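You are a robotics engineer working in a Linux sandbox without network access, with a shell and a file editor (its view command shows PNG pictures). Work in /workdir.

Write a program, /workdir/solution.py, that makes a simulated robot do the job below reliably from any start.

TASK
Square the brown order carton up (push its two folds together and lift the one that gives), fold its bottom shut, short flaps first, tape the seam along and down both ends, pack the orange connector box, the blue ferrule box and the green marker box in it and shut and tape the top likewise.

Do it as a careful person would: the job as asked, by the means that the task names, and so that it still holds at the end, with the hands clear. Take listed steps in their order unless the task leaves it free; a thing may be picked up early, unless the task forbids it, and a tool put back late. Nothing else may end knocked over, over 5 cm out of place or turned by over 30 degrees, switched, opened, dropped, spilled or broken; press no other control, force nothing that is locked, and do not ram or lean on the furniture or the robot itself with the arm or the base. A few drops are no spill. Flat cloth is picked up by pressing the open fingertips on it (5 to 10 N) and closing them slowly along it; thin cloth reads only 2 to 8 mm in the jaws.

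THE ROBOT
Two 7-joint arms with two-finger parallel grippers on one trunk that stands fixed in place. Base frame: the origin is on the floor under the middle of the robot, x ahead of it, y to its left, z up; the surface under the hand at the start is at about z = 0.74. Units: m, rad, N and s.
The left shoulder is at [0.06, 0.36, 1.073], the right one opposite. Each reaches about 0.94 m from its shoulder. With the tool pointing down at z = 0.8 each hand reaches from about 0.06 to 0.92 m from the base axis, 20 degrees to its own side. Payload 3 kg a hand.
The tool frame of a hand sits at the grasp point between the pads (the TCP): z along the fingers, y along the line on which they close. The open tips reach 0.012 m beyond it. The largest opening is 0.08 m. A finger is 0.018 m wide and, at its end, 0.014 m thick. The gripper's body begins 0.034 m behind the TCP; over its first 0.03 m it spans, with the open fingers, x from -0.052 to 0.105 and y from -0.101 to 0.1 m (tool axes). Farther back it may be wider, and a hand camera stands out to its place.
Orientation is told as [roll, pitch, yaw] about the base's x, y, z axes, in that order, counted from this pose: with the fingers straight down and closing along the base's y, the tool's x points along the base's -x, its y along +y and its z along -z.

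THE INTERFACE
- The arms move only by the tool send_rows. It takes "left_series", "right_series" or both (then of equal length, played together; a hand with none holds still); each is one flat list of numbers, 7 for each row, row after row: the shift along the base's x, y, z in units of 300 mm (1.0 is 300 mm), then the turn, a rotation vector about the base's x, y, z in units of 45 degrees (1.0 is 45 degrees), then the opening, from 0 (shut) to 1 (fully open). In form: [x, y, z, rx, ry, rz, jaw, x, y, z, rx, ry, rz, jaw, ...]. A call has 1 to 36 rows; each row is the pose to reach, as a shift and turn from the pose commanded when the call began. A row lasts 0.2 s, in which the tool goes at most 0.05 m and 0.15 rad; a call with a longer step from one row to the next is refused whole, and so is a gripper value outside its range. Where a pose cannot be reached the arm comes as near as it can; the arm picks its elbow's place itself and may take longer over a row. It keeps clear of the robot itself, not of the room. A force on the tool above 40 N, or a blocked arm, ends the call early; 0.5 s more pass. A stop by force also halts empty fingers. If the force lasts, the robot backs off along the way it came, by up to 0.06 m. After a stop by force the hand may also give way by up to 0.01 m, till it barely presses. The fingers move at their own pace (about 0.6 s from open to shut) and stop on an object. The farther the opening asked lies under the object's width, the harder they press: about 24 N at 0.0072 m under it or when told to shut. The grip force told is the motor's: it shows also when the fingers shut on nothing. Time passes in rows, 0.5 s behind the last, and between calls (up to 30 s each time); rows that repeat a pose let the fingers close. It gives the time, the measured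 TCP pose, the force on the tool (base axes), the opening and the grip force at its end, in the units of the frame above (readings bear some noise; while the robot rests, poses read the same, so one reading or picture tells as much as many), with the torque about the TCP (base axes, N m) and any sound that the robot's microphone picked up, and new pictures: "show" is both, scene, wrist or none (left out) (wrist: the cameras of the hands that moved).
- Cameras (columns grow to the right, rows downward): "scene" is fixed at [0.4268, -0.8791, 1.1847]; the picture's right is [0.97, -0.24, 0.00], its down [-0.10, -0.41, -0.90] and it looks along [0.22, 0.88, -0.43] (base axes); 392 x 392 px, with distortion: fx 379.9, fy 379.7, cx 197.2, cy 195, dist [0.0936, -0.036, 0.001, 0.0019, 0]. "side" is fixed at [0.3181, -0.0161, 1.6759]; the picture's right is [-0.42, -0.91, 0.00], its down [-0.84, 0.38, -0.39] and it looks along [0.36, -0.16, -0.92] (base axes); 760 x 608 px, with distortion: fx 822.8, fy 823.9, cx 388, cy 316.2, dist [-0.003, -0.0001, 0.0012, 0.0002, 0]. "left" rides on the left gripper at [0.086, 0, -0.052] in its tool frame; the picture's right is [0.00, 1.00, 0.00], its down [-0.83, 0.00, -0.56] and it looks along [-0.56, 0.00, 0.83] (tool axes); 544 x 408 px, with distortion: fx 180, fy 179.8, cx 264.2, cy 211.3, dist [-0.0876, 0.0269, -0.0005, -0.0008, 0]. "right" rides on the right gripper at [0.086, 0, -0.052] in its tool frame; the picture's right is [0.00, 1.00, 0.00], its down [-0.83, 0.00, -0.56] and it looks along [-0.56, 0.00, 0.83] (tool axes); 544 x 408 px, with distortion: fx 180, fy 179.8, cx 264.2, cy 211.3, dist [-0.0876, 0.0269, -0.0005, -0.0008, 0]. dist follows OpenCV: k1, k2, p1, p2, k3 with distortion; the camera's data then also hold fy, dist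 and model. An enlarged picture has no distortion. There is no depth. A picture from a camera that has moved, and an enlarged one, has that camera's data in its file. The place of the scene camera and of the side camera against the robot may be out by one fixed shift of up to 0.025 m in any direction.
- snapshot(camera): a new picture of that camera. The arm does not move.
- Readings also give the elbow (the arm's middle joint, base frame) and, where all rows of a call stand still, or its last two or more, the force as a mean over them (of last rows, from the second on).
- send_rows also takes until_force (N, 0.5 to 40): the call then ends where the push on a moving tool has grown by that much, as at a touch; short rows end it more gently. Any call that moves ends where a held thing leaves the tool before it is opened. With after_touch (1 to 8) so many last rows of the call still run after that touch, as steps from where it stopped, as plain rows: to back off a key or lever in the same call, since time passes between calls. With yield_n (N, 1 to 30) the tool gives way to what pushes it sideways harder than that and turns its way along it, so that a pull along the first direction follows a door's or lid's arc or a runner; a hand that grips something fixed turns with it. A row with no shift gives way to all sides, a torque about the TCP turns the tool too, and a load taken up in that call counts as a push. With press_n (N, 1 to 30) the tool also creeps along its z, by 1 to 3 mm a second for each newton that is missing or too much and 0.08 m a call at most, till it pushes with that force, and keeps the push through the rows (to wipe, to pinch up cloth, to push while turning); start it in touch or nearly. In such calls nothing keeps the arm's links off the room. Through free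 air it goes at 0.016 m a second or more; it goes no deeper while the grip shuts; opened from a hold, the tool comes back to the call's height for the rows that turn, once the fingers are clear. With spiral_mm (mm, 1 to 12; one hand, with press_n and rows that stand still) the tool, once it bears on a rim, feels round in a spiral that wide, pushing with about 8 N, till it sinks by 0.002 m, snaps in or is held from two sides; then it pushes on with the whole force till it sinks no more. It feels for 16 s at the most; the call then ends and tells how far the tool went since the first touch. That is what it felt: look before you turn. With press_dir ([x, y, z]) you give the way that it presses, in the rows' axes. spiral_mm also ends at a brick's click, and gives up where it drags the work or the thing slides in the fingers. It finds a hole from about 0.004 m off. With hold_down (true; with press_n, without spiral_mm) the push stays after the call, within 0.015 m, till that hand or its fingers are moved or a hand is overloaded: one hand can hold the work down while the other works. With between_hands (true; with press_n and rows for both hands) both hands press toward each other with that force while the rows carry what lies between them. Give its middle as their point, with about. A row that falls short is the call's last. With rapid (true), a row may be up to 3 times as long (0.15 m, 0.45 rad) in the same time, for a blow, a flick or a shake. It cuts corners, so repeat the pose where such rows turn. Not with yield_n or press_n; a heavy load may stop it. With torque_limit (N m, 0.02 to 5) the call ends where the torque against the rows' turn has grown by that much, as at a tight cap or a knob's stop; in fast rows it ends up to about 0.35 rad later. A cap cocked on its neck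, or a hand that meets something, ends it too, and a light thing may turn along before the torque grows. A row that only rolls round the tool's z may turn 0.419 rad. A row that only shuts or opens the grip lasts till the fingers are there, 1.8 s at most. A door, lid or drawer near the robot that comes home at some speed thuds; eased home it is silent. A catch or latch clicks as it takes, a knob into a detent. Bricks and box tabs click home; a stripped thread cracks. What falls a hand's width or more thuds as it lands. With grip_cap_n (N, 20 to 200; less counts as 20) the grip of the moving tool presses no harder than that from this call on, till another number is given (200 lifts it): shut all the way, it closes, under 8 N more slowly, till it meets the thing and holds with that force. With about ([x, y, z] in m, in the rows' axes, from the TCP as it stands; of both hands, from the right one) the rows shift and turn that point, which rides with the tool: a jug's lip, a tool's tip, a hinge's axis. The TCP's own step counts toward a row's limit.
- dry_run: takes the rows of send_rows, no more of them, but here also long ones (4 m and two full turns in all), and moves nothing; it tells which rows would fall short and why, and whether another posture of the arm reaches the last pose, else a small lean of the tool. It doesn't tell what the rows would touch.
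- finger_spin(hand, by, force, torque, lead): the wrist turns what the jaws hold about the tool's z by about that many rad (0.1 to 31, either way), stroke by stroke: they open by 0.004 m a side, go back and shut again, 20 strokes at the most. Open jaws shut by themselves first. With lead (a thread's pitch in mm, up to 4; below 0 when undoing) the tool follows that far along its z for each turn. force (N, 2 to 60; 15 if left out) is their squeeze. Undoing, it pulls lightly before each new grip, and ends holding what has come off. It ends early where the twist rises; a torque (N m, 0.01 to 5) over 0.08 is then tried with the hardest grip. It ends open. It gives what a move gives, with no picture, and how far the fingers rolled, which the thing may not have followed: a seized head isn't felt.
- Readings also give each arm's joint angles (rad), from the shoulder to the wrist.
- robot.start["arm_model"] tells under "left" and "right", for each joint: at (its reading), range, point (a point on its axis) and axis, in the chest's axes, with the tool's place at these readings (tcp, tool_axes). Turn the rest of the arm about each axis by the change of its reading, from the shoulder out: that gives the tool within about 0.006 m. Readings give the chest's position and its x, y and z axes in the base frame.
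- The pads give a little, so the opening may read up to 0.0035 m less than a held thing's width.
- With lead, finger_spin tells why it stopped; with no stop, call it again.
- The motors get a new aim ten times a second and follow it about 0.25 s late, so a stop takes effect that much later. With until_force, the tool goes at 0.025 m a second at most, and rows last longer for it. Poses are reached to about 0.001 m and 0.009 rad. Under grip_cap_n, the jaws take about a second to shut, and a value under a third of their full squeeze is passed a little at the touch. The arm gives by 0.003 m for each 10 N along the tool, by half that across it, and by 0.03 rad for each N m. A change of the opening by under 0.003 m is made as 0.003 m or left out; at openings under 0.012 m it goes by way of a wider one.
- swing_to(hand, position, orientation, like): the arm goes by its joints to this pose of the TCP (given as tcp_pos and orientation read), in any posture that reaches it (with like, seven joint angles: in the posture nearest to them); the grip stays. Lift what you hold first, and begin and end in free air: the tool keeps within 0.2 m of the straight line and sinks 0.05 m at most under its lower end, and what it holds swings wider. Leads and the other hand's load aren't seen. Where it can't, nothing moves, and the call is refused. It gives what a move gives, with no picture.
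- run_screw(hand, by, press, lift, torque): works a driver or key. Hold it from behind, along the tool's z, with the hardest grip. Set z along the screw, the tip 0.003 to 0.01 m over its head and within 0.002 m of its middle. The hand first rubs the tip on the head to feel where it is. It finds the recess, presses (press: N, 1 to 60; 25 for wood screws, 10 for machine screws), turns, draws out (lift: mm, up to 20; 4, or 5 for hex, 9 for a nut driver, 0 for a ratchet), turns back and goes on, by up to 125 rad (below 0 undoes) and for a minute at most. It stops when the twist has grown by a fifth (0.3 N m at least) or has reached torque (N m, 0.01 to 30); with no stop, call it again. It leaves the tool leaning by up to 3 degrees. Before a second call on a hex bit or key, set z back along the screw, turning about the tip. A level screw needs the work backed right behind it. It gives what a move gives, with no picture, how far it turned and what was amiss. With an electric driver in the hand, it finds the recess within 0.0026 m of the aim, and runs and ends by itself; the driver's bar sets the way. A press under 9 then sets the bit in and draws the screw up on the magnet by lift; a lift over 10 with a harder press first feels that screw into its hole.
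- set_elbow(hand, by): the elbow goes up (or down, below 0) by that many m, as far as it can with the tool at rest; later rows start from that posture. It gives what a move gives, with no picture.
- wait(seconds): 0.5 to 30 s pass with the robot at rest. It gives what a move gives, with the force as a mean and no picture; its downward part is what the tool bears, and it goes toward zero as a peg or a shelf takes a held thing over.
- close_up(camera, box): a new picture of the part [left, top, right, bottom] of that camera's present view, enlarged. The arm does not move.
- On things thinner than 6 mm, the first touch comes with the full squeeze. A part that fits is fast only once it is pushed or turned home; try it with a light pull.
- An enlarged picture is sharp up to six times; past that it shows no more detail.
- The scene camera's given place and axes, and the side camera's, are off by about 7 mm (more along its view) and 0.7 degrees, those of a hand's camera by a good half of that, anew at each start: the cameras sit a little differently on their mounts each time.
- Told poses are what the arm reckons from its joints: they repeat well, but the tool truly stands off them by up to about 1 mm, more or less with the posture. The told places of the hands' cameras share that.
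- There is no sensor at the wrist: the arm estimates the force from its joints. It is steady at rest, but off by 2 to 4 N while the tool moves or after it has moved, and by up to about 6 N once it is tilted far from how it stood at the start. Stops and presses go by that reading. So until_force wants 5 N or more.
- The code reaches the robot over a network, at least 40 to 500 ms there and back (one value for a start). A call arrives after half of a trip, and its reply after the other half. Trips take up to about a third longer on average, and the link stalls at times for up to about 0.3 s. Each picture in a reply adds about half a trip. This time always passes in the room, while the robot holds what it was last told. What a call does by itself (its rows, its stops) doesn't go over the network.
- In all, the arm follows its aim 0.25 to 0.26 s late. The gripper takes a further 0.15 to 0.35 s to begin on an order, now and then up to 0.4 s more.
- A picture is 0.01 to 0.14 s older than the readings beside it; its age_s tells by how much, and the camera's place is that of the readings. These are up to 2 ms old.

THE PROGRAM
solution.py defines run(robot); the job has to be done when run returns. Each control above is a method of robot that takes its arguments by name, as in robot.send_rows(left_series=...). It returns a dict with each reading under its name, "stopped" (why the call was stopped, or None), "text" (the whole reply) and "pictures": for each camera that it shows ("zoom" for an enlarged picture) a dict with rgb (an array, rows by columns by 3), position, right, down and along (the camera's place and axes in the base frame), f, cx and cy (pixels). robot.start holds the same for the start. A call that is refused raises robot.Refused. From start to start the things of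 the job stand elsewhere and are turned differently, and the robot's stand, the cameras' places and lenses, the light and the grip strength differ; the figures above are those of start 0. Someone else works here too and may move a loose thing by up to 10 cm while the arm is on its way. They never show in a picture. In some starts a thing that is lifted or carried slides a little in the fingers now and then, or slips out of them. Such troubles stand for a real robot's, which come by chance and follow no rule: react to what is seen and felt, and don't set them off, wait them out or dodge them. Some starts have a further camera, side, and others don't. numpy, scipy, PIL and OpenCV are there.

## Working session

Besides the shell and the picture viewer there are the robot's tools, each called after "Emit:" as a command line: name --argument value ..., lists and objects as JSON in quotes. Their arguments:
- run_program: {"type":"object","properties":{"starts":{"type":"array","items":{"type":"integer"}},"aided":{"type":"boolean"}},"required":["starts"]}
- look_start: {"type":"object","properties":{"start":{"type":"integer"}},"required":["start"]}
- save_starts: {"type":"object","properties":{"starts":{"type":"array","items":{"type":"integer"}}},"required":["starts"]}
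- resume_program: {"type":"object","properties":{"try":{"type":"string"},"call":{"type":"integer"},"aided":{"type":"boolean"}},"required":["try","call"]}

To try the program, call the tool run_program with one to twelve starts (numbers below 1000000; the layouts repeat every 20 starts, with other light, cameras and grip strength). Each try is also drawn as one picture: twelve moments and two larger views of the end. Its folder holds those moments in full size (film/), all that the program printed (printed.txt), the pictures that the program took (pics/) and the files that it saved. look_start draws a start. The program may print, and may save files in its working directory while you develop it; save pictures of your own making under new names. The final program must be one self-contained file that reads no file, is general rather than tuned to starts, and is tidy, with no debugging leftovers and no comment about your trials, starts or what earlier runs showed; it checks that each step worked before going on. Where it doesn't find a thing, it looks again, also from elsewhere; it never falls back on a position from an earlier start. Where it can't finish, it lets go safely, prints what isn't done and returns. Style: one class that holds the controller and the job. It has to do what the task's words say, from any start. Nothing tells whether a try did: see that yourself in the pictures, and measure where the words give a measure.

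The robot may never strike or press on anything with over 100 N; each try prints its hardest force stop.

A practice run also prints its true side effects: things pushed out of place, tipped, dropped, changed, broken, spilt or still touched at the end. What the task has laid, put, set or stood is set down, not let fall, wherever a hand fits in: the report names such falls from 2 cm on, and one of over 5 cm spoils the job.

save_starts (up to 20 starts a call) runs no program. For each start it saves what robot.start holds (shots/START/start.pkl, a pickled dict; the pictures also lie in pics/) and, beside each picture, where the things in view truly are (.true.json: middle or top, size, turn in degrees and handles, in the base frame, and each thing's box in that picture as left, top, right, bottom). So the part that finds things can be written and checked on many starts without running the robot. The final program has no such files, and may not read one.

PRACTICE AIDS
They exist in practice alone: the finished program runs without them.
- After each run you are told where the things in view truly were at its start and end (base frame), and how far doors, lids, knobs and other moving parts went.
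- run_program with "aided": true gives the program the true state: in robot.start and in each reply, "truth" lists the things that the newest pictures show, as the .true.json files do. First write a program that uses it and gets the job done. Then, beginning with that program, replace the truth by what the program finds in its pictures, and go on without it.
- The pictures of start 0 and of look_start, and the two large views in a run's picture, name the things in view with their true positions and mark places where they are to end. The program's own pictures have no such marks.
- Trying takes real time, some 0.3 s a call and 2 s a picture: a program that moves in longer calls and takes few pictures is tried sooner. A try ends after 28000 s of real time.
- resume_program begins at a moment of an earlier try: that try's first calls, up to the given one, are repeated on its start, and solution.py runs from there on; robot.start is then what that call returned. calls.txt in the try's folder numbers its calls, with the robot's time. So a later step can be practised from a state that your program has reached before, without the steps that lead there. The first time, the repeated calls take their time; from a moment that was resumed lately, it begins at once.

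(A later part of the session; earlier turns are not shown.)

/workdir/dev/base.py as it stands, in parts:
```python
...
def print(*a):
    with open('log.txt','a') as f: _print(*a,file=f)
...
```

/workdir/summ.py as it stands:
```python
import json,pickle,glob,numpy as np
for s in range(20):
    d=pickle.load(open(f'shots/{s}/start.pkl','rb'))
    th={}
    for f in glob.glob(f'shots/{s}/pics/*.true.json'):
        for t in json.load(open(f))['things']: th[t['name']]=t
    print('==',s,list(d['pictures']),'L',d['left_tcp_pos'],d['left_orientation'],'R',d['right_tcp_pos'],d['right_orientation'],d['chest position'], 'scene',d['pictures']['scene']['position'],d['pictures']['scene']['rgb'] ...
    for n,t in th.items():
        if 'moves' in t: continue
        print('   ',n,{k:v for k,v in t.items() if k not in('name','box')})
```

```bash
cd /workdir; cat dev/e2_keep.py; cat lg vw; python summ.py
```

```text
def run(robot):
    b=Bot(robot)
    c=b.truth['carton']; O=A(*c['centre'][:2],0.74); Rc=rz(c['yaw']); u,v=Rc[:,0],Rc[:,1]
    def P(a,bb,z): return O+Rc@A(a,bb,z)
    def T(deg): t=np.radians(deg); return frame(u*np.sin(t)-Z*np.cos(t),-u)
    def PL(a,z,t): return (P(a,0,z)-T(t)@A(-.009,0,.012),T(t))
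    def PR(a,z,t): return (P(a,0,z)-T(-t)@A(.009,0,.012),T(-t))
    def look(n=None):
        pic=b.snap('scene',n); print(b.angles(),b.truth['carton']['centre'],b.truth['carton']['tilt'])
    b.go2([PL(-.125,.08,0)],[PR(.285,.08,0)])
    tl,zl,tr,zr=8,.0037,8,.008
    b.go2([PL(-.12,.015,tl),PL(-.12,zl,tl)+(None,3)],[PR(.28,.015,tr),PR(.28,zr,tr)+(None,3)],step=.03); b.st('dn')
    b.go2([PL(-.105,zl,tl)],[PR(.263,zr,tr)],step=.003); b.st('sq')
    def arc(th,d,dz,t):
        a=np.radians(th)
        return PR(.11+.16*np.cos(a)-d,.003+.16*np.sin(a)-dz,t)
    b.go('right',arc(8,.007,0,8),arc(15,.005,.001,8),arc(25,.002,.002,8),arc(35,0,.003,8),arc(45,-.002,.004,8),step=0.01); b.st('th45'); look()
    b.go('left',PL(-.108,.007,8))
    def shift(d):
        nonlocal O
        b.go2([(b.p['left']+u*d,None)],[(b.p['right']+u*d,None)],step=.015); O=O+u*d; b.st('shift')
    shift(.06)
    b.go2([PL(-.108,.009,20)+(None,5)],[arc(60,-.003,.005,0)+(None,5)]); b.st('60')
    shift(.07); look()
    b.go2([PL(-.110,.014,35)+(None,4),PL(-.110,.014,35)+(None,4)],[arc(75,-.004,.006,-8)+(None,4),arc(88,-.005,.006,-17)+(None,4)]); b.st('88'); look('a0')
    b.go('left',PL(-.15,.03,35),PL(-.2,.2,20)); b.st('left away'); look()
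    for th in (100,115,130):
        b.go('right',arc(th,-.005,.005,-17),step=0.012); b.st('th%d'%th); look()
    b.go('right',arc(115,-.012,.001,-17),arc(100,-.012,.001,-17),step=0.012); b.st('back');look()
    b.go('right',arc(85,-.012,.001,-17),arc(70,-.012,.001,-10),step=0.012); b.st('back');look()
    b.go('right',(b.p['right']+u*0.05+Z*.05,None),step=0.012); look('a2')
    robot.wait(seconds=10); look()
#!/bin/bash
d=$(ls -d /workdir/runs/* | tail -1); echo $d; if grep -q '=== live' $d/log.txt; then sed -n '/=== live/,$p' $d/log.txt; else cat $d/log.txt; fi | cut -c1-${1:-240}
#!/bin/bash
# vw cols w h glob...
cd $(ls -d /workdir/runs/* | tail -1); rm -f /workdir/v.png; c=$1;w=$2;h=$3; shift 3; python3 /workdir/m.py /workdir/v.png $c $w $h $(ls $@ 2>/dev/null)
== 0 ['scene', 'right', 'left', 'side'] L [0.5503, 0.2135, 1.0261] [-0.002, 0.0, 0.003] R [0.5049, -0.3471, 0.9773] [0.0, 0.0, -0.002] [-0.0002, -0.0001, 1.0728] scene [ 0.4268 -0.8791  1.1847] (392, 392, 3)
    brown order carton {'centre': [0.609, -0.175, 0.742], 'size': [0.22, 0.101, 0.004], 'yaw': -64.0, 'tilt': 0, 'foot_top_z': [0.74, 0.743]}
    orange connector box {'centre': [0.516, 0.024, 0.76], 'size': [0.09, 0.052, 0.04], 'yaw': -54.0, 'tilt': 0, 'foot_top_z': [0.74, 0.78]}
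    brown order carton inside {'top': [0.569, -0.194, 0.823], 'size': [0.208, 0.148], 'yaw': -64.0}
    blue ferrule box {'centre': [0.56, 0.158, 0.758], 'size': [0.08, 0.05, 0.036], 'yaw': -9.0, 'tilt': 0, 'foot_top_z': [0.74, 0.776]}
    green marker box {'centre': [0.681, 0.165, 0.756], 'size': [0.1, 0.048, 0.032], 'yaw': 85.0, 'tilt': 0, 'foot_top_z': [0.74, 0.772]}
    blue tape gun {'centre': [0.522, -0.616, 0.769], 'size': [0.307, 0.125, 0.058], 'yaw': 23.0, 'tilt': 0, 'foot_top_z': [0.74, 0.798], 'handles': [[0.443, -0.668, 0.769]]}
== 1 ['scene', 'right', 'left', 'side'] L [0.4073, 0.0531, 1.0808] [0.0, 0.0, 0.002] R [0.4581, -0.2962, 1.0741] [0.0, 0.0, 0.0] [-0.0002, -0.0, 1.0729] scene [ 0.1052 -0.9435  1.2116] (392, 392, 3)
    brown order carton {'centre': [0.449, -0.208, 0.742], 'size': [0.22, 0.101, 0.004], 'yaw': -78.0, 'tilt': 0, 'foot_top_z': [0.74, 0.743]}
    orange connector box {'centre': [0.398, -0.019, 0.76], 'size': [0.09, 0.052, 0.04], 'yaw': -126.0, 'tilt': 0, 'foot_top_z': [0.74, 0.78]}
    brown order carton inside {'top': [0.406, -0.218, 0.823], 'size': [0.208, 0.148], 'yaw': -78.0}
    blue ferrule box {'centre': [0.451, 0.182, 0.758], 'size': [0.08, 0.05, 0.036], 'yaw': -149.0, 'tilt': 0, 'foot_top_z': [0.74, 0.776]}
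    green marker box {'centre': [0.678, 0.03, 0.756], 'size': [0.1, 0.048, 0.032], 'yaw': 113.0, 'tilt': 0, 'foot_top_z': [0.74, 0.772]}
== 2 ['scene', 'right', 'left', 'side'] L [0.559, 0.1813, 0.9857] [0.0, 0.0, 0.0] R [0.4847, -0.2759, 0.9864] [0.0, 0.0, 0.0] [0.0, -0.0001, 1.0729] scene [-0.0559 -0.7373  1.0749] (392, 392, 3)
    brown order carton {'centre': [0.401, -0.098, 0.742], 'size': [0.22, 0.101, 0.004], 'yaw': -76.0, 'tilt': 0, 'foot_top_z': [0.74, 0.743]}
    orange connector box {'centre': [0.33, 0.131, 0.76], 'size': [0.09, 0.052, 0.04], 'yaw': 107.0, 'tilt': 0, 'foot_top_z': [0.74, 0.78]}
    brown order carton inside {'top': [0.358, -0.108, 0.823], 'size': [0.208, 0.148], 'yaw': -76.0}
    blue ferrule box {'centre': [0.473, 0.15, 0.758], 'size': [0.08, 0.05, 0.036], 'yaw': -56.0, 'tilt': 0, 'foot_top_z': [0.74, 0.776]}
    green marker box {'centre': [0.671, 0.145, 0.756], 'size': [0.1, 0.048, 0.032], 'yaw': -22.0, 'tilt': 0, 'foot_top_z': [0.74, 0.772]}
    blue tape gun {'centre': [0.545, -0.531, 0.769], 'size': [0.307, 0.125, 0.058], 'yaw': 33.0, 'tilt': 0, 'foot_top_z': [0.74, 0.798], 'handles': [[0.476, -0.596, 0.769]]}
== 3 ['scene', 'right', 'left', 'side'] L [0.4641, 0.2929, 1.0669] [-0.002, 0.0, 0.002] R [0.5908, -0.1911, 1.0783] [0.0, 0.0, 0.002] [0.0, 0.0, 1.0731] scene [0.0909 0.0395 1.7031] (392, 392, 3)
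    brown order carton {'centre': [0.379, -0.024, 0.742], 'size': [0.22, 0.101, 0.004], 'yaw': -72.0, 'tilt': 0, 'foot_top_z': [0.74, 0.743]}
    orange connector box {'centre': [0.366, 0.286, 0.76], 'size': [0.09, 0.052, 0.04], 'yaw': -137.0, 'tilt': 0, 'foot_top_z': [0.74, 0.78]}
    brown order carton inside {'top': [0.336, -0.038, 0.823], 'size': [0.208, 0.148], 'yaw': -72.0}
    blue ferrule box {'centre': [0.354, 0.166, 0.758], 'size': [0.08, 0.05, 0.036], 'yaw': -137.0, 'tilt': 0, 'foot_top_z': [0.74, 0.776]}
    green marker box {'centre': [0.596, 0.235, 0.756], 'size': [0.1, 0.048, 0.032], 'yaw': 120.0, 'tilt': 0, 'foot_top_z': [0.74, 0.772]}
    carton leaflet {'centre': [0.786, -0.177, 0.873], 'size': [0.42, 0.193, 0.265], 'yaw': -101.0, 'tilt': 0, 'foot_top_z': [0.74, 1.005]}
    blue tape gun {'centre': [0.45, -0.421, 0.769], 'size': [0.307, 0.125, 0.058], 'yaw': 5.0, 'tilt': 0, 'foot_top_z': [0.74, 0.798], 'handles': [[0.359, -0.447, 0.769]]}
== 4 ['scene', 'right', 'left', 'side'] L [0.4788, 0.075, 1.0114] [0.0, 0.0, 0.0] R [0.5419, -0.3519, 1.03] [0.0, 0.0, 0.0] [0.0, 0.0, 1.0729] scene [ 0.275  -0.8878  1.1025] (392, 392, 3)
    brown order carton {'centre': [0.61, -0.179, 0.742], 'size': [0.22, 0.101, 0.004], 'yaw': -79.0, 'tilt': 0, 'foot_top_z': [0.74, 0.743]}
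    orange connector box {'centre': [0.464, 0.026, 0.76], 'size': [0.09, 0.052, 0.04], 'yaw': 154.0, 'tilt': 0, 'foot_top_z': [0.74, 0.78]}
    brown order carton inside {'top': [0.567, -0.188, 0.823], 'size': [0.208, 0.148], 'yaw': -79.0}
    blue ferrule box {'centre': [0.75, 0.095, 0.758], 'size': [0.08, 0.05, 0.036], 'yaw': 93.0, 'tilt': 0, 'foot_top_z': [0.74, 0.776]}
    green marker box {'centre': [0.61, 0.067, 0.756], 'size': [0.1, 0.048, 0.032], 'yaw': -43.0, 'tilt': 0, 'foot_top_z': [0.74, 0.772]}
    blue tape gun {'centre': [0.593, -0.562, 0.769], 'size': [0.307, 0.125, 0.058], 'yaw': 22.0, 'tilt': 0, 'foot_top_z': [0.74, 0.798], 'handles': [[0.513, -0.613, 0.769]]}
== 5 ['scene', 'right', 'left', 'side'] L [0.5777, 0.2122, 1.0219] [0.0, 0.0, 0.0] R [0.6454, -0.2267, 0.9778] [0.0, 0.0, 0.0] [-0.0001, 0.0, 1.0731] scene [0.2922 0.7035 1.0657] (392, 392, 3)
    brown order carton {'centre': [0.556, -0.112, 0.742], 'size': [0.22, 0.101, 0.004], 'yaw': -116.0, 'tilt': 0, 'foot_top_z': [0.74, 0.743]}
    orange connector box {'centre': [0.453, 0.244, 0.76], 'size': [0.09, 0.052, 0.04], 'yaw': -92.0, 'tilt': 0, 'foot_top_z': [0.74, 0.78]}
    brown order carton inside {'top': [0.516, -0.093, 0.823], 'size': [0.208, 0.148], 'yaw': -116.0}
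    blue ferrule box {'centre': [0.388, 0.043, 0.758], 'size': [0.08, 0.05, 0.036], 'yaw': 10.0, 'tilt': 0, 'foot_top_z': [0.74, 0.776]}
    green marker box {'centre': [0.578, 0.152, 0.756], 'size': [0.1, 0.048, 0.032], 'yaw': 123.0, 'tilt': 0, 'foot_top_z': [0.74, 0.772]}
    blue tape gun {'centre': [0.615, -0.449, 0.769], 'size': [0.307, 0.125, 0.058], 'yaw': 12.0, 'tilt': 0, 'foot_top_z': [0.74, 0.798], 'handles': [[0.528, -0.485, 0.769]]}
    carton leaflet {'centre': [0.921, -0.108, 0.873], 'size': [0.42, 0.193, 0.265], 'yaw': -92.0, 'tilt': 0, 'foot_top_z': [0.74, 1.005]}
== 6 ['scene', 'right', 'left', 'side'] L [0.601, 0.2974, 0.9957] [0.0, 0.0, 0.002] R [0.6671, -0.1803, 1.0659] [0.002, -0.002, 0.0] [-0.0001, 0.0, 1.0732] scene [0.4124 0.1136 1.764 ] (392, 392, 3)
    brown order carton {'centre': [0.505, -0.017, 0.742], 'size': [0.22, 0.101, 0.004], 'yaw': -87.0, 'tilt': 0, 'foot_top_z': [0.74, 0.743]}
    orange connector box {'centre': [0.522, 0.329, 0.76], 'size': [0.09, 0.052, 0.04], 'yaw': -110.0, 'tilt': 0, 'foot_top_z': [0.74, 0.78]}
    brown order carton inside {'top': [0.461, -0.019, 0.823], 'size': [0.208, 0.148], 'yaw': -87.0}
    blue ferrule box {'centre': [0.697, 0.145, 0.758], 'size': [0.08, 0.05, 0.036], 'yaw': -54.0, 'tilt': 0, 'foot_top_z': [0.74, 0.776]}
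    green marker box {'centre': [0.494, 0.196, 0.756], 'size': [0.1, 0.048, 0.032], 'yaw': -126.0, 'tilt': 0, 'foot_top_z': [0.74, 0.772]}
    blue tape gun {'centre': [0.585, -0.375, 0.769], 'size': [0.307, 0.125, 0.058], 'yaw': 28.0, 'tilt': 0, 'foot_top_z': [0.74, 0.798], 'handles': [[0.511, -0.435, 0.769]]}
    carton leaflet {'centre': [0.925, -0.11, 0.873], 'size': [0.42, 0.193, 0.265], 'yaw': -93.0, 'tilt': 0, 'foot_top_z': [0.74, 1.005]}
== 7 ['scene', 'right', 'left', 'side'] L [0.6007, 0.2468, 1.0779] [0.0, 0.002, 0.002] R [0.4661, -0.2668, 0.9878] [0.0, 0.002, 0.002] [-0.0, 0.0001, 1.073] scene [0.3497 1.0668 1.1738] (392, 392, 3)
    brown order carton {'centre': [0.477, -0.124, 0.742], 'size': [0.22, 0.101, 0.004], 'yaw': -57.0, 'tilt': 0, 'foot_top_z': [0.74, 0.743]}
    orange connector box {'centre': [0.606, 0.073, 0.76], 'size': [0.09, 0.052, 0.04], 'yaw': -15.0, 'tilt': 0, 'foot_top_z': [0.74, 0.78]}
    brown order carton inside {'top': [0.439, -0.148, 0.823], 'size': [0.208, 0.148], 'yaw': -57.0}
    blue ferrule box {'centre': [0.514, 0.267, 0.758], 'size': [0.08, 0.05, 0.036], 'yaw': 14.0, 'tilt': 0, 'foot_top_z': [0.74, 0.776]}
    green marker box {'centre': [0.65, 0.224, 0.756], 'size': [0.1, 0.048, 0.032], 'yaw': 77.0, 'tilt': 0, 'foot_top_z': [0.74, 0.772]}
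    blue tape gun {'centre': [0.634, -0.523, 0.769], 'size': [0.307, 0.125, 0.058], 'yaw': 1.0, 'tilt': 0, 'foot_top_z': [0.74, 0.798], 'handles': [[0.54, -0.542, 0.769]]}
== 8 ['scene', 'right', 'left', 'side'] L [0.5816, 0.2408, 1.0642] [0.0, 0.0, 0.0] R [0.5133, -0.3304, 1.0714] [0.0, 0.0, 0.002] [0.0001, -0.0002, 1.0729] scene [0.3226 0.6446 1.198 ] (392, 392, 3)
    brown order carton {'centre': [0.527, -0.145, 0.742], 'size': [0.22, 0.101, 0.004], 'yaw': -107.0, 'tilt': 0, 'foot_top_z': [0.74, 0.743]}
    orange connector box {'centre': [0.487, 0.18, 0.76], 'size': [0.09, 0.052, 0.04], 'yaw': -32.0, 'tilt': 0, 'foot_top_z': [0.74, 0.78]}
    brown order carton inside {'top': [0.485, -0.131, 0.823], 'size': [0.208, 0.148], 'yaw': -107.0}
    blue ferrule box {'centre': [0.554, 0.081, 0.758], 'size': [0.08, 0.05, 0.036], 'yaw': -3.0, 'tilt': 0, 'foot_top_z': [0.74, 0.776]}
    green marker box {'centre': [0.687, 0.091, 0.756], 'size': [0.1, 0.048, 0.032], 'yaw': -10.0, 'tilt': 0, 'foot_top_z': [0.74, 0.772]}
    blue tape gun {'centre': [0.611, -0.54, 0.769], 'size': [0.307, 0.125, 0.058], 'yaw': 22.0, 'tilt': 0, 'foot_top_z': [0.74, 0.798], 'handles': [[0.531, -0.591, 0.769]]}
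== 9 ['scene', 'right', 'left', 'side'] L [0.4082, 0.0439, 1.0708] [0.0, 0.0, 0.0] R [0.5146, -0.3951, 1.0048] [0.0, 0.0, -0.002] [-0.0001, 0.0, 1.073] scene [ 0.1967 -0.9424  1.1108] (392, 392, 3)
    brown order carton {'centre': [0.442, -0.21, 0.742], 'size': [0.22, 0.101, 0.004], 'yaw': -63.0, 'tilt': 0, 'foot_top_z': [0.74, 0.743]}
    orange connector box {'centre': [0.319, 0.001, 0.76], 'size': [0.09, 0.052, 0.04], 'yaw': 57.0, 'tilt': 0, 'foot_top_z': [0.74, 0.78]}
    brown order carton inside {'top': [0.402, -0.23, 0.823], 'size': [0.208, 0.148], 'yaw': -63.0}
    blue ferrule box {'centre': [0.42, -0.011, 0.758], 'size': [0.08, 0.05, 0.036], 'yaw': 67.0, 'tilt': 0, 'foot_top_z': [0.74, 0.776]}
    green marker box {'centre': [0.567, 0.019, 0.756], 'size': [0.1, 0.048, 0.032], 'yaw': 128.0, 'tilt': 0, 'foot_top_z': [0.74, 0.772]}
    blue tape gun {'centre': [0.439, -0.593, 0.769], 'size': [0.307, 0.125, 0.058], 'yaw': 17.0, 'tilt': 0, 'foot_top_z': [0.74, 0.798], 'handles': [[0.354, -0.637, 0.769]]}
    carton leaflet {'centre': [0.777, -0.247, 0.873], 'size': [0.42, 0.193, 0.265], 'yaw': -83.0, 'tilt': 0, 'foot_top_z': [0.74, 1.005]}
== 10 ['scene', 'right', 'left', 'side'] L [0.594, 0.1631, 0.9925] [0.0, -0.002, 0.0] R [0.4918, -0.2492, 1.0463] [0.0, 0.002, 0.0] [0.0001, -0.0002, 1.0728] scene [ 0.1395 -0.7741  1.0721] (392, 392, 3)
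    brown order carton {'centre': [0.425, -0.161, 0.742], 'size': [0.22, 0.101, 0.004], 'yaw': 8.0, 'tilt': 0, 'foot_top_z': [0.74, 0.743]}
    orange connector box {'centre': [0.448, 0.199, 0.76], 'size': [0.09, 0.052, 0.04], 'yaw': 109.0, 'tilt': 0, 'foot_top_z': [0.74, 0.78]}
    brown order carton inside {'top': [0.431, -0.205, 0.823], 'size': [0.208, 0.148], 'yaw': 8.0}
    blue ferrule box {'centre': [0.418, 0.071, 0.758], 'size': [0.08, 0.05, 0.036], 'yaw': -64.0, 'tilt': 0, 'foot_top_z': [0.74, 0.776]}
    green marker box {'centre': [0.62, 0.143, 0.756], 'size': [0.1, 0.048, 0.032], 'yaw': -21.0, 'tilt': 0, 'foot_top_z': [0.74, 0.772]}
    carton leaflet {'centre': [0.857, -0.126, 0.873], 'size': [0.42, 0.193, 0.265], 'yaw': -85.0, 'tilt': 0, 'foot_top_z': [0.74, 1.005]}
== 11 ['scene', 'right', 'left', 'side'] L [0.5311, 0.1167, 1.0216] [0.0, 0.0, 0.0] R [0.5387, -0.324, 1.0708] [0.0, 0.0, 0.0] [-0.0001, 0.0, 1.0731] scene [ 0.2858 -0.053   1.7149] (392, 392, 3)
    brown order carton {'centre': [0.415, -0.168, 0.742], 'size': [0.22, 0.101, 0.004], 'yaw': -93.0, 'tilt': 0, 'foot_top_z': [0.74, 0.743]}
    orange connector box {'centre': [0.448, 0.033, 0.76], 'size': [0.09, 0.052, 0.04], 'yaw': 50.0, 'tilt': 0, 'foot_top_z': [0.74, 0.78]}
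    brown order carton inside {'top': [0.371, -0.165, 0.823], 'size': [0.208, 0.148], 'yaw': -93.0}
    blue ferrule box {'centre': [0.587, 0.016, 0.758], 'size': [0.08, 0.05, 0.036], 'yaw': -14.0, 'tilt': 0, 'foot_top_z': [0.74, 0.776]}
    green marker box {'centre': [0.337, 0.065, 0.756], 'size': [0.1, 0.048, 0.032], 'yaw': -82.0, 'tilt': 0, 'foot_top_z': [0.74, 0.772]}
    blue tape gun {'centre': [0.612, -0.598, 0.769], 'size': [0.307, 0.125, 0.058], 'yaw': 36.0, 'tilt': 0, 'foot_top_z': [0.74, 0.798], 'handles': [[0.546, -0.667, 0.769]]}
== 12 ['scene', 'right', 'left', 'side'] L [0.6045, 0.1548, 1.0521] [0.0, 0.0, 0.0] R [0.5231, -0.3448, 1.0267] [0.0, 0.0, 0.0] [0.0001, 0.0, 1.073] scene [ 0.1874 -0.8087  1.0619] (392, 392, 3)
    brown order carton {'centre': [0.53, -0.122, 0.742], 'size': [0.22, 0.101, 0.004], 'yaw': -87.0, 'tilt': 0, 'foot_top_z': [0.74, 0.743]}
    orange connector box {'centre': [0.429, 0.093, 0.76], 'size': [0.09, 0.052, 0.04], 'yaw': -53.0, 'tilt': 0, 'foot_top_z': [0.74, 0.78]}
    brown order carton inside {'top': [0.485, -0.124, 0.823], 'size': [0.208, 0.148], 'yaw': -87.0}
    blue ferrule box {'centre': [0.574, 0.065, 0.758], 'size': [0.08, 0.05, 0.036], 'yaw': -179.0, 'tilt': 0, 'foot_top_z': [0.74, 0.776]}
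    green marker box {'centre': [0.735, 0.05, 0.756], 'size': [0.1, 0.048, 0.032], 'yaw': -55.0, 'tilt': 0, 'foot_top_z': [0.74, 0.772]}
    blue tape gun {'centre': [0.562, -0.501, 0.769], 'size': [0.307, 0.125, 0.058], 'yaw': 18.0, 'tilt': 0, 'foot_top_z': [0.74, 0.798], 'handles': [[0.478, -0.546, 0.769]]}
== 13 ['scene', 'right', 'left', 'side'] L [0.5669, 0.4045, 1.0779] [0.0, 0.0, 0.0] R [0.6493, -0.1041, 1.0449] [0.002, 0.0, -0.002] [0.0001, 0.0001, 1.0729] scene [0.1058 0.7381 1.1899] (392, 392, 3)
    brown order carton {'centre': [0.485, -0.055, 0.742], 'size': [0.22, 0.101, 0.004], 'yaw': -119.0, 'tilt': 0, 'foot_top_z': [0.74, 0.743]}
    orange connector box {'centre': [0.301, 0.18, 0.76], 'size': [0.09, 0.052, 0.04], 'yaw': -148.0, 'tilt': 0, 'foot_top_z': [0.74, 0.78]}
    brown order carton inside {'top': [0.446, -0.034, 0.823], 'size': [0.208, 0.148], 'yaw': -119.0}
    blue ferrule box {'centre': [0.347, 0.306, 0.758], 'size': [0.08, 0.05, 0.036], 'yaw': -150.0, 'tilt': 0, 'foot_top_z': [0.74, 0.776]}
    green marker box {'centre': [0.533, 0.243, 0.756], 'size': [0.1, 0.048, 0.032], 'yaw': -112.0, 'tilt': 0, 'foot_top_z': [0.74, 0.772]}
    carton leaflet {'centre': [0.823, -0.071, 0.873], 'size': [0.42, 0.193, 0.265], 'yaw': -95.0, 'tilt': 0, 'foot_top_z': [0.74, 1.005]}
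    blue tape gun {'centre': [0.499, -0.414, 0.769], 'size': [0.307, 0.125, 0.058], 'yaw': 7.0, 'tilt': 0, 'foot_top_z': [0.74, 0.798], 'handles': [[0.408, -0.442, 0.769]]}
== 14 ['scene', 'right', 'left', 'side'] L [0.6011, 0.1701, 1.0489] [0.0, 0.0, 0.0] R [0.4179, -0.3058, 1.0027] [0.0, 0.0, 0.001] [0.0001, 0.0001, 1.073] scene [0.2304 0.5627 1.1762] (392, 392, 3)
    brown order carton {'centre': [0.567, -0.196, 0.742], 'size': [0.22, 0.101, 0.004], 'yaw': -134.0, 'tilt': 0, 'foot_top_z': [0.74, 0.743]}
    orange connector box {'centre': [0.608, 0.02, 0.76], 'size': [0.09, 0.052, 0.04], 'yaw': -108.0, 'tilt': 0, 'foot_top_z': [0.74, 0.78]}
    brown order carton inside {'top': [0.535, -0.165, 0.823], 'size': [0.208, 0.148], 'yaw': -134.0}
    blue ferrule box {'centre': [0.426, 0.015, 0.758], 'size': [0.08, 0.05, 0.036], 'yaw': 54.0, 'tilt': 0, 'foot_top_z': [0.74, 0.776]}
    green marker box {'centre': [0.624, 0.167, 0.756], 'size': [0.1, 0.048, 0.032], 'yaw': -179.0, 'tilt': 0, 'foot_top_z': [0.74, 0.772]}
    blue tape gun {'centre': [0.576, -0.559, 0.769], 'size': [0.307, 0.125, 0.058], 'yaw': -12.0, 'tilt': 0, 'foot_top_z': [0.74, 0.798], 'handles': [[0.481, -0.556, 0.769]]}
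== 15 ['scene', 'right', 'left', 'side'] L [0.5214, 0.2862, 1.0398] [0.0, 0.0, 0.002] R [0.5449, -0.1474, 0.9848] [0.001, 0.0, 0.0] [0.0001, -0.0001, 1.073] scene [ 0.065  -0.6468  1.2149] (392, 392, 3)
    brown order carton {'centre': [0.52, -0.05, 0.742], 'size': [0.22, 0.101, 0.004], 'yaw': -90.0, 'tilt': 0, 'foot_top_z': [0.74, 0.743]}
    orange connector box {'centre': [0.411, 0.201, 0.76], 'size': [0.09, 0.052, 0.04], 'yaw': 65.0, 'tilt': 0, 'foot_top_z': [0.74, 0.78]}
    brown order carton inside {'top': [0.475, -0.05, 0.823], 'size': [0.208, 0.148], 'yaw': -90.0}
    blue ferrule box {'centre': [0.586, 0.218, 0.758], 'size': [0.08, 0.05, 0.036], 'yaw': 89.0, 'tilt': 0, 'foot_top_z': [0.74, 0.776]}
    green marker box {'centre': [0.705, 0.113, 0.756], 'size': [0.1, 0.048, 0.032], 'yaw': 21.0, 'tilt': 0, 'foot_top_z': [0.74, 0.772]}
== 16 ['scene', 'right', 'left', 'side'] L [0.6619, 0.1871, 1.0815] [0.0, 0.0, 0.0] R [0.5206, -0.3553, 0.9925] [0.0, 0.0, 0.0] [-0.0, -0.0001, 1.073] scene [0.1802 0.6148 1.1793] (392, 392, 3)
    brown order carton {'centre': [0.484, -0.185, 0.742], 'size': [0.22, 0.101, 0.004], 'yaw': -108.0, 'tilt': 0, 'foot_top_z': [0.74, 0.743]}
    orange connector box {'centre': [0.308, 0.077, 0.76], 'size': [0.09, 0.052, 0.04], 'yaw': -113.0, 'tilt': 0, 'foot_top_z': [0.74, 0.78]}
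    brown order carton inside {'top': [0.442, -0.172, 0.823], 'size': [0.208, 0.148], 'yaw': -108.0}
    blue ferrule box {'centre': [0.615, 0.023, 0.758], 'size': [0.08, 0.05, 0.036], 'yaw': 81.0, 'tilt': 0, 'foot_top_z': [0.74, 0.776]}
    green marker box {'centre': [0.472, 0.118, 0.756], 'size': [0.1, 0.048, 0.032], 'yaw': 180.0, 'tilt': 0, 'foot_top_z': [0.74, 0.772]}
    carton leaflet {'centre': [0.799, -0.28, 0.873], 'size': [0.42, 0.193, 0.265], 'yaw': -90.0, 'tilt': 0, 'foot_top_z': [0.74, 1.005]}
    blue tape gun {'centre': [0.424, -0.616, 0.769], 'size': [0.307, 0.125, 0.058], 'yaw': 10.0, 'tilt': 0, 'foot_top_z': [0.74, 0.798], 'handles': [[0.335, -0.649, 0.769]]}
== 17 ['scene', 'right', 'left', 'side'] L [0.613, 0.2573, 1.0629] [0.0, 0.0, 0.0] R [0.481, -0.224, 1.056] [0.0, 0.0, 0.002] [0.0, 0.0001, 1.0731] scene [0.1015 0.6673 1.1613] (392, 392, 3)
    brown order carton {'centre': [0.394, -0.118, 0.742], 'size': [0.22, 0.101, 0.004], 'yaw': -100.0, 'tilt': 0, 'foot_top_z': [0.74, 0.743]}
    orange connector box {'centre': [0.446, 0.136, 0.76], 'size': [0.09, 0.052, 0.04], 'yaw': -171.0, 'tilt': 0, 'foot_top_z': [0.74, 0.78]}
    brown order carton inside {'top': [0.351, -0.11, 0.823], 'size': [0.208, 0.148], 'yaw': -100.0}
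    blue ferrule box {'centre': [0.326, 0.223, 0.758], 'size': [0.08, 0.05, 0.036], 'yaw': 141.0, 'tilt': 0, 'foot_top_z': [0.74, 0.776]}
    green marker box {'centre': [0.649, 0.158, 0.756], 'size': [0.1, 0.048, 0.032], 'yaw': 18.0, 'tilt': 0, 'foot_top_z': [0.74, 0.772]}
    carton leaflet {'centre': [0.723, -0.205, 0.873], 'size': [0.42, 0.193, 0.265], 'yaw': -90.0, 'tilt': 0, 'foot_top_z': [0.74, 1.005]}
    blue tape gun {'centre': [0.454, -0.494, 0.769], 'size': [0.307, 0.125, 0.058], 'yaw': -1.0, 'tilt': 0, 'foot_top_z': [0.74, 0.798], 'handles': [[0.36, -0.51, 0.769]]}
== 18 ['scene', 'right', 'left', 'side'] L [0.5394, 0.148, 1.0825] [0.0, 0.0, 0.002] R [0.4461, -0.3278, 1.0454] [0.0, 0.0, 0.0] [-0.0001, -0.0001, 1.0729] scene [ 0.103  -0.7542  1.2082] (392, 392, 3)
    brown order carton {'centre': [0.549, -0.192, 0.742], 'size': [0.22, 0.101, 0.004], 'yaw': -91.0, 'tilt': 0, 'foot_top_z': [0.74, 0.743]}
    orange connector box {'centre': [0.489, 0.146, 0.76], 'size': [0.09, 0.052, 0.04], 'yaw': 115.0, 'tilt': 0, 'foot_top_z': [0.74, 0.78]}
    brown order carton inside {'top': [0.504, -0.191, 0.823], 'size': [0.208, 0.148], 'yaw': -91.0}
    blue ferrule box {'centre': [0.344, 0.098, 0.758], 'size': [0.08, 0.05, 0.036], 'yaw': -116.0, 'tilt': 0, 'foot_top_z': [0.74, 0.776]}
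    green marker box {'centre': [0.592, 0.098, 0.756], 'size': [0.1, 0.048, 0.032], 'yaw': -107.0, 'tilt': 0, 'foot_top_z': [0.74, 0.772]}
== 19 ['scene', 'right', 'left', 'side'] L [0.429, 0.2929, 1.0343] [0.0, 0.0, 0.0] R [0.5089, -0.1077, 1.0621] [0.0, 0.0, 0.0] [-0.0001, -0.0002, 1.0731] scene [0.4114 0.2023 1.7182] (392, 392, 3)
    orange connector box {'centre': [0.404, 0.239, 0.76], 'size': [0.09, 0.052, 0.04], 'yaw': 95.0, 'tilt': 0, 'foot_top_z': [0.74, 0.78]}
    brown order carton inside {'top': [0.409, -0.012, 0.823], 'size': [0.208, 0.148], 'yaw': -10.0}
    blue ferrule box {'centre': [0.719, 0.178, 0.758], 'size': [0.08, 0.05, 0.036], 'yaw': -4.0, 'tilt': 0, 'foot_top_z': [0.74, 0.776]}
    green marker box {'centre': [0.567, 0.216, 0.756], 'size': [0.1, 0.048, 0.032], 'yaw': 36.0, 'tilt': 0, 'foot_top_z': [0.74, 0.772]}
    blue tape gun {'centre': [0.507, -0.33, 0.769], 'size': [0.307, 0.125, 0.058], 'yaw': 30.0, 'tilt': 0, 'foot_top_z': [0.74, 0.798], 'handles': [[0.434, -0.392, 0.769]]}
```

View /workdir/start0/pics/000_side.png

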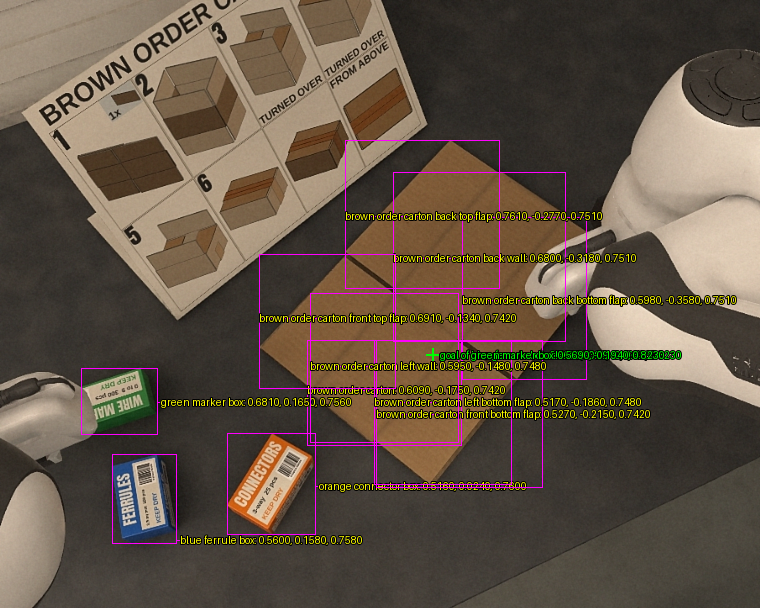

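```bash
cd /workdir; ls runs; ls runs/016_start18 runs/014_start18; cat runs/014_start18/log.txt | cut -c1-260 | tail -30; cat dev/e2.py; python - <<E
import pickle
s=pickle.load(open('shots/18/start.pkl','rb'))
print(s.keys())
import json
print(json.dumps(s['arm_model'])[:2500])
E
```

```text
002_start16
003_start12
004_start17
005_start15
006_start18
007_start18
008_start18
009_start18
010_start18
011_start18
012_start18
013_start18
014_start18
015_start18
016_start18
runs/014_start18:
a0.pkl
a0.png
abort.pkl
abort.png
calls.txt
film
film.png
log.txt
pics
printed.txt
rep
solution.py

runs/016_start18:
a0.pkl
a0.png
a1.pkl
a1.png
a2.pkl
a2.png
a3.pkl
a3.png
calls.txt
film
film.png
log.txt
pics
printed.txt
rep
solution.py
dn #2 t5/0 l p[ 0.5513 -0.0615  0.754 ] e[ 0.  -0.1 -0.3] F[-0.4  1.1 -1.9] M[-0.03  0.01  0.1 ] w0.0801 g0 | r p[ 0.544  -0.4827  0.7585] e[ 0.1 -0.2 -0.1] F[-0.7 -0.1  0.7] M[-0.03 -0.08  0.  ] w0.0801 g0 
sq #3 t7/0 l p[ 0.5523 -0.0712  0.7533] e[ 1.3  5.2 -1. ] F[-0.9 13.8 -0.5] M[-0.22 -0.21 -0.19] w0.0801 g0 | r p[ 0.5441 -0.4716  0.7595] e[-0.1 -6.1  0.9] F[  0.  -14.1   0. ] M[0.01 0.1  0.13] w0.0801 g0 
th45 #4 t10/0 l p[ 0.5517 -0.0732  0.7534] e[ 0.7  3.2 -0.9] F[-1.6  8.9 -1.1] M[ 0.   -0.28 -0.12] w0.0801 g0 | r p[ 0.5455 -0.4306  0.8647] e[ 0.6 -2.9  1.9] F[-0.5 -7.7  3.5] M[-0.01  0.16 -0.09] w0.0801 g0 
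======== live from here 5
kbf=0 ktf=0 kw=136 fbf=0 ftf=0 lbf=0 ltf=0 lw=44 rbf=-0 rtf=-0 rw=44 [0.548, -0.195, 0.742] 0
shift #7 t13/6 l p[ 0.5502 -0.1313  0.7561] e[ 0.2  2.1 -1.5] F[-0.4  5.6 -2.2] M[-0.01  0.01  0.02] w0.0801 g0 | r p[ 0.544  -0.4896  0.8643] e[ 0.2 -1.9  1.5] F[-1.1 -2.9  1.7] M[-0.11  0.02 -0.02] w0.0801 g0 
60 #8 t14/10 l p[ 0.55   -0.1288  0.7561] e[-0.1  2.6 -1.1] F[-0.5  5.7 -1.5] M[-0.03 -0.09  0.11] w0.0801 g0 | r p[ 0.5448 -0.4565  0.8908] e[ 0.4 -2.5  2.2] F[ 0.2 -7.8  5.4] M[0.28 0.26 0.17] w0.0801 g0 
shift #9 t16/14 l p[ 0.549  -0.1991  0.7558] e[ 0.2  2.3 -1.4] F[-0.5  8.1 -3.8] M[-0.28  0.09 -0.06] w0.0801 g0 | r p[ 0.544  -0.5264  0.8909] e[ 0.8 -2.5  2.3] F[-1.3 -4.   4.7] M[-0.04 -0.02  0.05] w0.0801 g0 
kbf=0 ktf=0 kw=121 fbf=0 ftf=0 lbf=0 ltf=0 lw=59 rbf=-0 rtf=-0 rw=59 [0.545, -0.322, 0.745] 2
88 #11 t18/21 l p[ 0.5494 -0.1968  0.7592] e[0.5 0.9 0.5] F[-2.3  4.9 -3.3] M[-0.37 -0.5   0.12] w0.0801 g0 | r p[ 0.5456 -0.4492  0.9169] e[ 1.1 -1.6  5.9] F[-1.3 -5.5 12.3] M[ 0.25  0.24 -0.12] w0.0801 g0 
kbf=0 ktf=0 kw=91 fbf=0 ftf=0 lbf=0 ltf=0 lw=89 rbf=-0 rtf=-0 rw=89 [0.546, -0.322, 0.749] 4
left away #13 t20/26 l p[ 0.5499 -0.1086  0.9477] e[-0.5  0.9 -0.5] F[-1.2  1.4 -1.6] M[-0.07  0.08  0.07] w0.0801 g0 | r p[ 0.5456 -0.4488  0.917 ] e[ 1.1 -1.2  6. ] F[-2.  -4.2 13.4] M[ 0.31  0.18 -0.06] w0.0801 g0 
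kbf=0 ktf=0 kw=94 fbf=0 ftf=0 lbf=0 ltf=0 lw=86 rbf=-0 rtf=-0 rw=86 [0.546, -0.321, 0.742] 0
th100 #15 t22/30 l p[ 0.5501 -0.1087  0.9478] e[-0.3  0.8 -0.4] F[-1.3  1.3 -1.8] M[-0.07  0.06  0.08] w0.0801 g0 | r p[ 0.5463 -0.4135  0.9155] e[1.2 0.8 5.8] F[-1.7 -1.9 13.2] M[ 0.39  0.19 -0.12] w0.0801 g0 
kbf=0 ktf=0 kw=81 fbf=0 ftf=0 lbf=0 ltf=0 lw=99 rbf=-0 rtf=-0 rw=99 [0.546, -0.321, 0.742] 0
th115 #17 t24/34 l p[ 0.5501 -0.1086  0.9478] e[-0.3  0.9 -0.4] F[-1.   1.4 -2. ] M[-0.08  0.09  0.1 ] w0.0801 g0 | r p[ 0.5472 -0.3715  0.9037] e[1.4 3.  6.6] F[ 0.   2.5 14.8] M[ 0.36  0.3  -0.25] w0.0801 g0 
kbf=0 ktf=0 kw=66 fbf=0 ftf=0 lbf=0 ltf=0 lw=114 rbf=-0 rtf=-0 rw=114 [0.546, -0.321, 0.742] 0
th130 #19 t25/38 l p[ 0.5501 -0.109   0.9477] e[-0.3  0.5 -0.5] F[-0.9  1.6 -1.4] M[-0.01 -0.35  0.01] w0.0801 g0 | r p[ 0.5465 -0.3392  0.8744] e[ 0.1  0.  -0.3] F[ 0.3 -2.5  1.9] M[ 0.22  0.01 -0.05] w0.0801 g0 
kbf=0 ktf=0 kw=46 fbf=0 ftf=0 lbf=0 ltf=0 lw=134 rbf=-0 rtf=-0 rw=134 [0.544, -0.335, 0.742] 0
  stop: stopped in row 4 (right hand): the force on the tool passed its limit at 50 N (the reading
ABORT #21 t27/41 l p[ 0.5507 -0.108   0.9476] e[ 0.3  1.5 -0.6] F[ 0.7  0.8 -1.5] M[-0.23  0.05  0.11] w0.0801 g0 | r p[ 0.5507 -0.3267  0.8727] e[0. 0. 0.] F[1.1 0.1 4.1] M[ 0.18  0.17 -0.24] w0.0801 g0 
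def run(robot):
    b=Bot(robot)
    c=b.truth['carton']; O=A(*c['centre'][:2],0.74); Rc=rz(c['yaw']); u,v=Rc[:,0],Rc[:,1]
    def P(a,bb,z): return O+Rc@A(a,bb,z)
    def T(deg): t=np.radians(deg); return frame(u*np.sin(t)-Z*np.cos(t),-u)
    def PL(a,z,t): return (P(a,0,z)-T(t)@A(-.009,0,.012),T(t))
    def PR(a,z,t): return (P(a,0,z)-T(-t)@A(.009,0,.012),T(-t))
    def look(n=None):
        pic=b.snap('scene',n); print(b.angles(),b.truth['carton']['centre'],b.truth['carton']['tilt'])
    b.go2([PL(-.125,.08,0)],[PR(.285,.08,0)])
    tl,zl,tr,zr=8,.0037,8,.008
    b.go2([PL(-.12,.015,tl),PL(-.12,zl,tl)+(None,3)],[PR(.28,.015,tr),PR(.28,zr,tr)+(None,3)],step=.03); b.st('dn')
    b.go2([PL(-.105,zl,tl)],[PR(.263,zr,tr)],step=.003); b.st('sq')
    def arc(th,d,dz,t):
        a=np.radians(th)
        return PR(.11+.16*np.cos(a)-d,.003+.16*np.sin(a)-dz,t)
    b.go('right',arc(8,.007,0,8),arc(15,.005,.001,8),arc(25,.002,.002,8),arc(35,0,.003,8),arc(45,-.002,.004,8),step=0.01); b.st('th45'); look()
    b.go('left',PL(-.108,.007,8))
    def shift(d):
        nonlocal O
        b.go2([(b.p['left']+u*d,None)],[(b.p['right']+u*d,None)],step=.015); O=O+u*d; b.st('shift')
    shift(.06)
    b.go2([PL(-.108,.009,20)+(None,5)],[arc(60,-.003,.005,0)+(None,5)]); b.st('60')
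    shift(.07); look()
    b.go2([PL(-.110,.014,35)+(None,4),PL(-.110,.014,35)+(None,4)],[arc(75,-.004,.006,-8)+(None,4),arc(88,-.005,.006,-17)+(None,4)]); b.st('88'); look('a0')
    b.go('left',PL(-.15,.03,35),PL(-.2,.2,20)); b.st('left away'); look()
    for th in ():
        b.go('right',arc(th,-.005,.005,-17),step=0.012); b.st('th%d'%th); look()
    b.go('right',arc(91,-.005,.005,-17),step=.005); look()
    def LF(phi,pitch,r=.055,off=.012):
        f=np.radians(phi); t=np.radians(pitch)
        R=frame(v*np.sin(t)-Z*np.cos(t),-v)
        tip=P(-.07,-.0505-r*np.cos(f)-off*np.sin(f),.162-r*np.sin(f)+off*np.cos(f))
        return (tip-R[:,2]*.008,R,0.3)
    b.go('left',(P(-.2,-.11,.25),down(0),.3),LF(-30,10)); b.st('above')
    b.go('left',LF(0,10),LF(20,20),LF(45,35),step=.012); b.st('45'); look()
    b.go('left',LF(70,45),LF(90,55),step=.012); b.st('90'); look('a1')
    b.go('left',LF(70,45),LF(45,35),LF(20,20),LF(0,10),step=.015); b.st('rel'); look()
    b.go('left',LF(20,20),LF(45,35),LF(70,45),LF(90,55),LF(110,70,.04),step=.015); b.st('110'); look()
    b.go('left',LF(130,80,.035),step=.01); b.st('130'); look('a2')
    b.go('left',LF(145,85,.03),step=.01); b.st('145'); look()
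    b.go('left',LF(110,70,.04),LF(90,55),LF(70,45),LF(45,35),step=.015); b.st('rel'); look('a3')
dict_keys(['stopped', 'text', 't', 'left_tcp_pos', 'left_orientation', 'left_contact_force', 'left_moment', 'left_grip_width', 'left_grasp_force', 'left_joint angles', 'left_elbow', 'right_tcp_pos', 'right_orientation', 'right_contact_force', 'right_moment', 'right_grip_width', 'right_grasp_force', 'right_joint angles', 'right_elbow', 'chest position', 'chest axes', 'pictures', 'arm_model'])
{"left": {"at": [0.32795, -0.07767, 0.08674, 2.13052, 0.00803, 1.08874, 0.41155], "range": [[-2.86234, 2.86234], [-1.72788, 1.72788], [-2.86234, 2.86234], [0.10472, 3.03687], [-2.86234, 2.86234], [-0.57596, 3.12414], [-3.64774, 2.07694]], "point": [[0.06, 0.36, 0.0], [0.06, 0.36, 0.0], [0.0368, 0.3679, 0.315], [0.112, 0.3347, 0.3214], [0.4588, 0.183, 0.2164], [0.4588, 0.183, 0.2164], [0.5394, 0.1479, 0.1094]], "axis": [[0.0, 0.0, -1.0], [0.3221, 0.9467, 0.0], [0.0735, -0.025, -0.997], [0.4026, 0.9153, 0.0067], [-0.8122, 0.3538, 0.4639], [0.3993, 0.9168, -0.0003], [0.0003, 0.0002, 1.0]], "slides": [false, false, false, false, false, false, false], "tcp": [0.5394, 0.1478, 0.0094], "tool_axes": [[-1.0, -0.0009, 0.0003], [-0.0009, 1.0, -0.0002], [-0.0003, -0.0002, -1.0]]}, "right": {"at": [-0.00209, -0.46548, 0.08238, 2.61119, 0.04381, 0.99466, 0.04835], "range": [[-2.86234, 2.86234], [-1.72788, 1.72788], [-2.86234, 2.86234], [0.10472, 3.03687], [-2.86234, 2.86234], [-0.57596, 3.12414], [-3.64774, 2.07694]], "point": [[0.06, -0.36, 0.0], [0.06, -0.36, 0.0], [-0.0819, -0.3597, 0.2824], [-0.0084, -0.3531, 0.3193], [0.358, -0.332, 0.1794], [0.358, -0.332, 0.1794], [0.446, -0.3279, 0.0724]], "axis": [[0.0, 0.0, 1.0], [0.0021, 1.0, 0.0], [-0.4489, 0.0009, 0.8936], [-0.0713, 0.9968, -0.0369], [0.8379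, 0.0398, -0.5444], [-0.0476, 0.9989, -0.0002], [0.0005, -0.0002, -1.0]], "slides": [false, false, false, false, false, false, false], "tcp": [0.446, -0.3279, -0.0276], "tool_axes": [[-1.0, 0.0007, -0.0005], [0.0007, 1.0, -0.0002], [0.0005, -0.0002, -1.0]]}}
```

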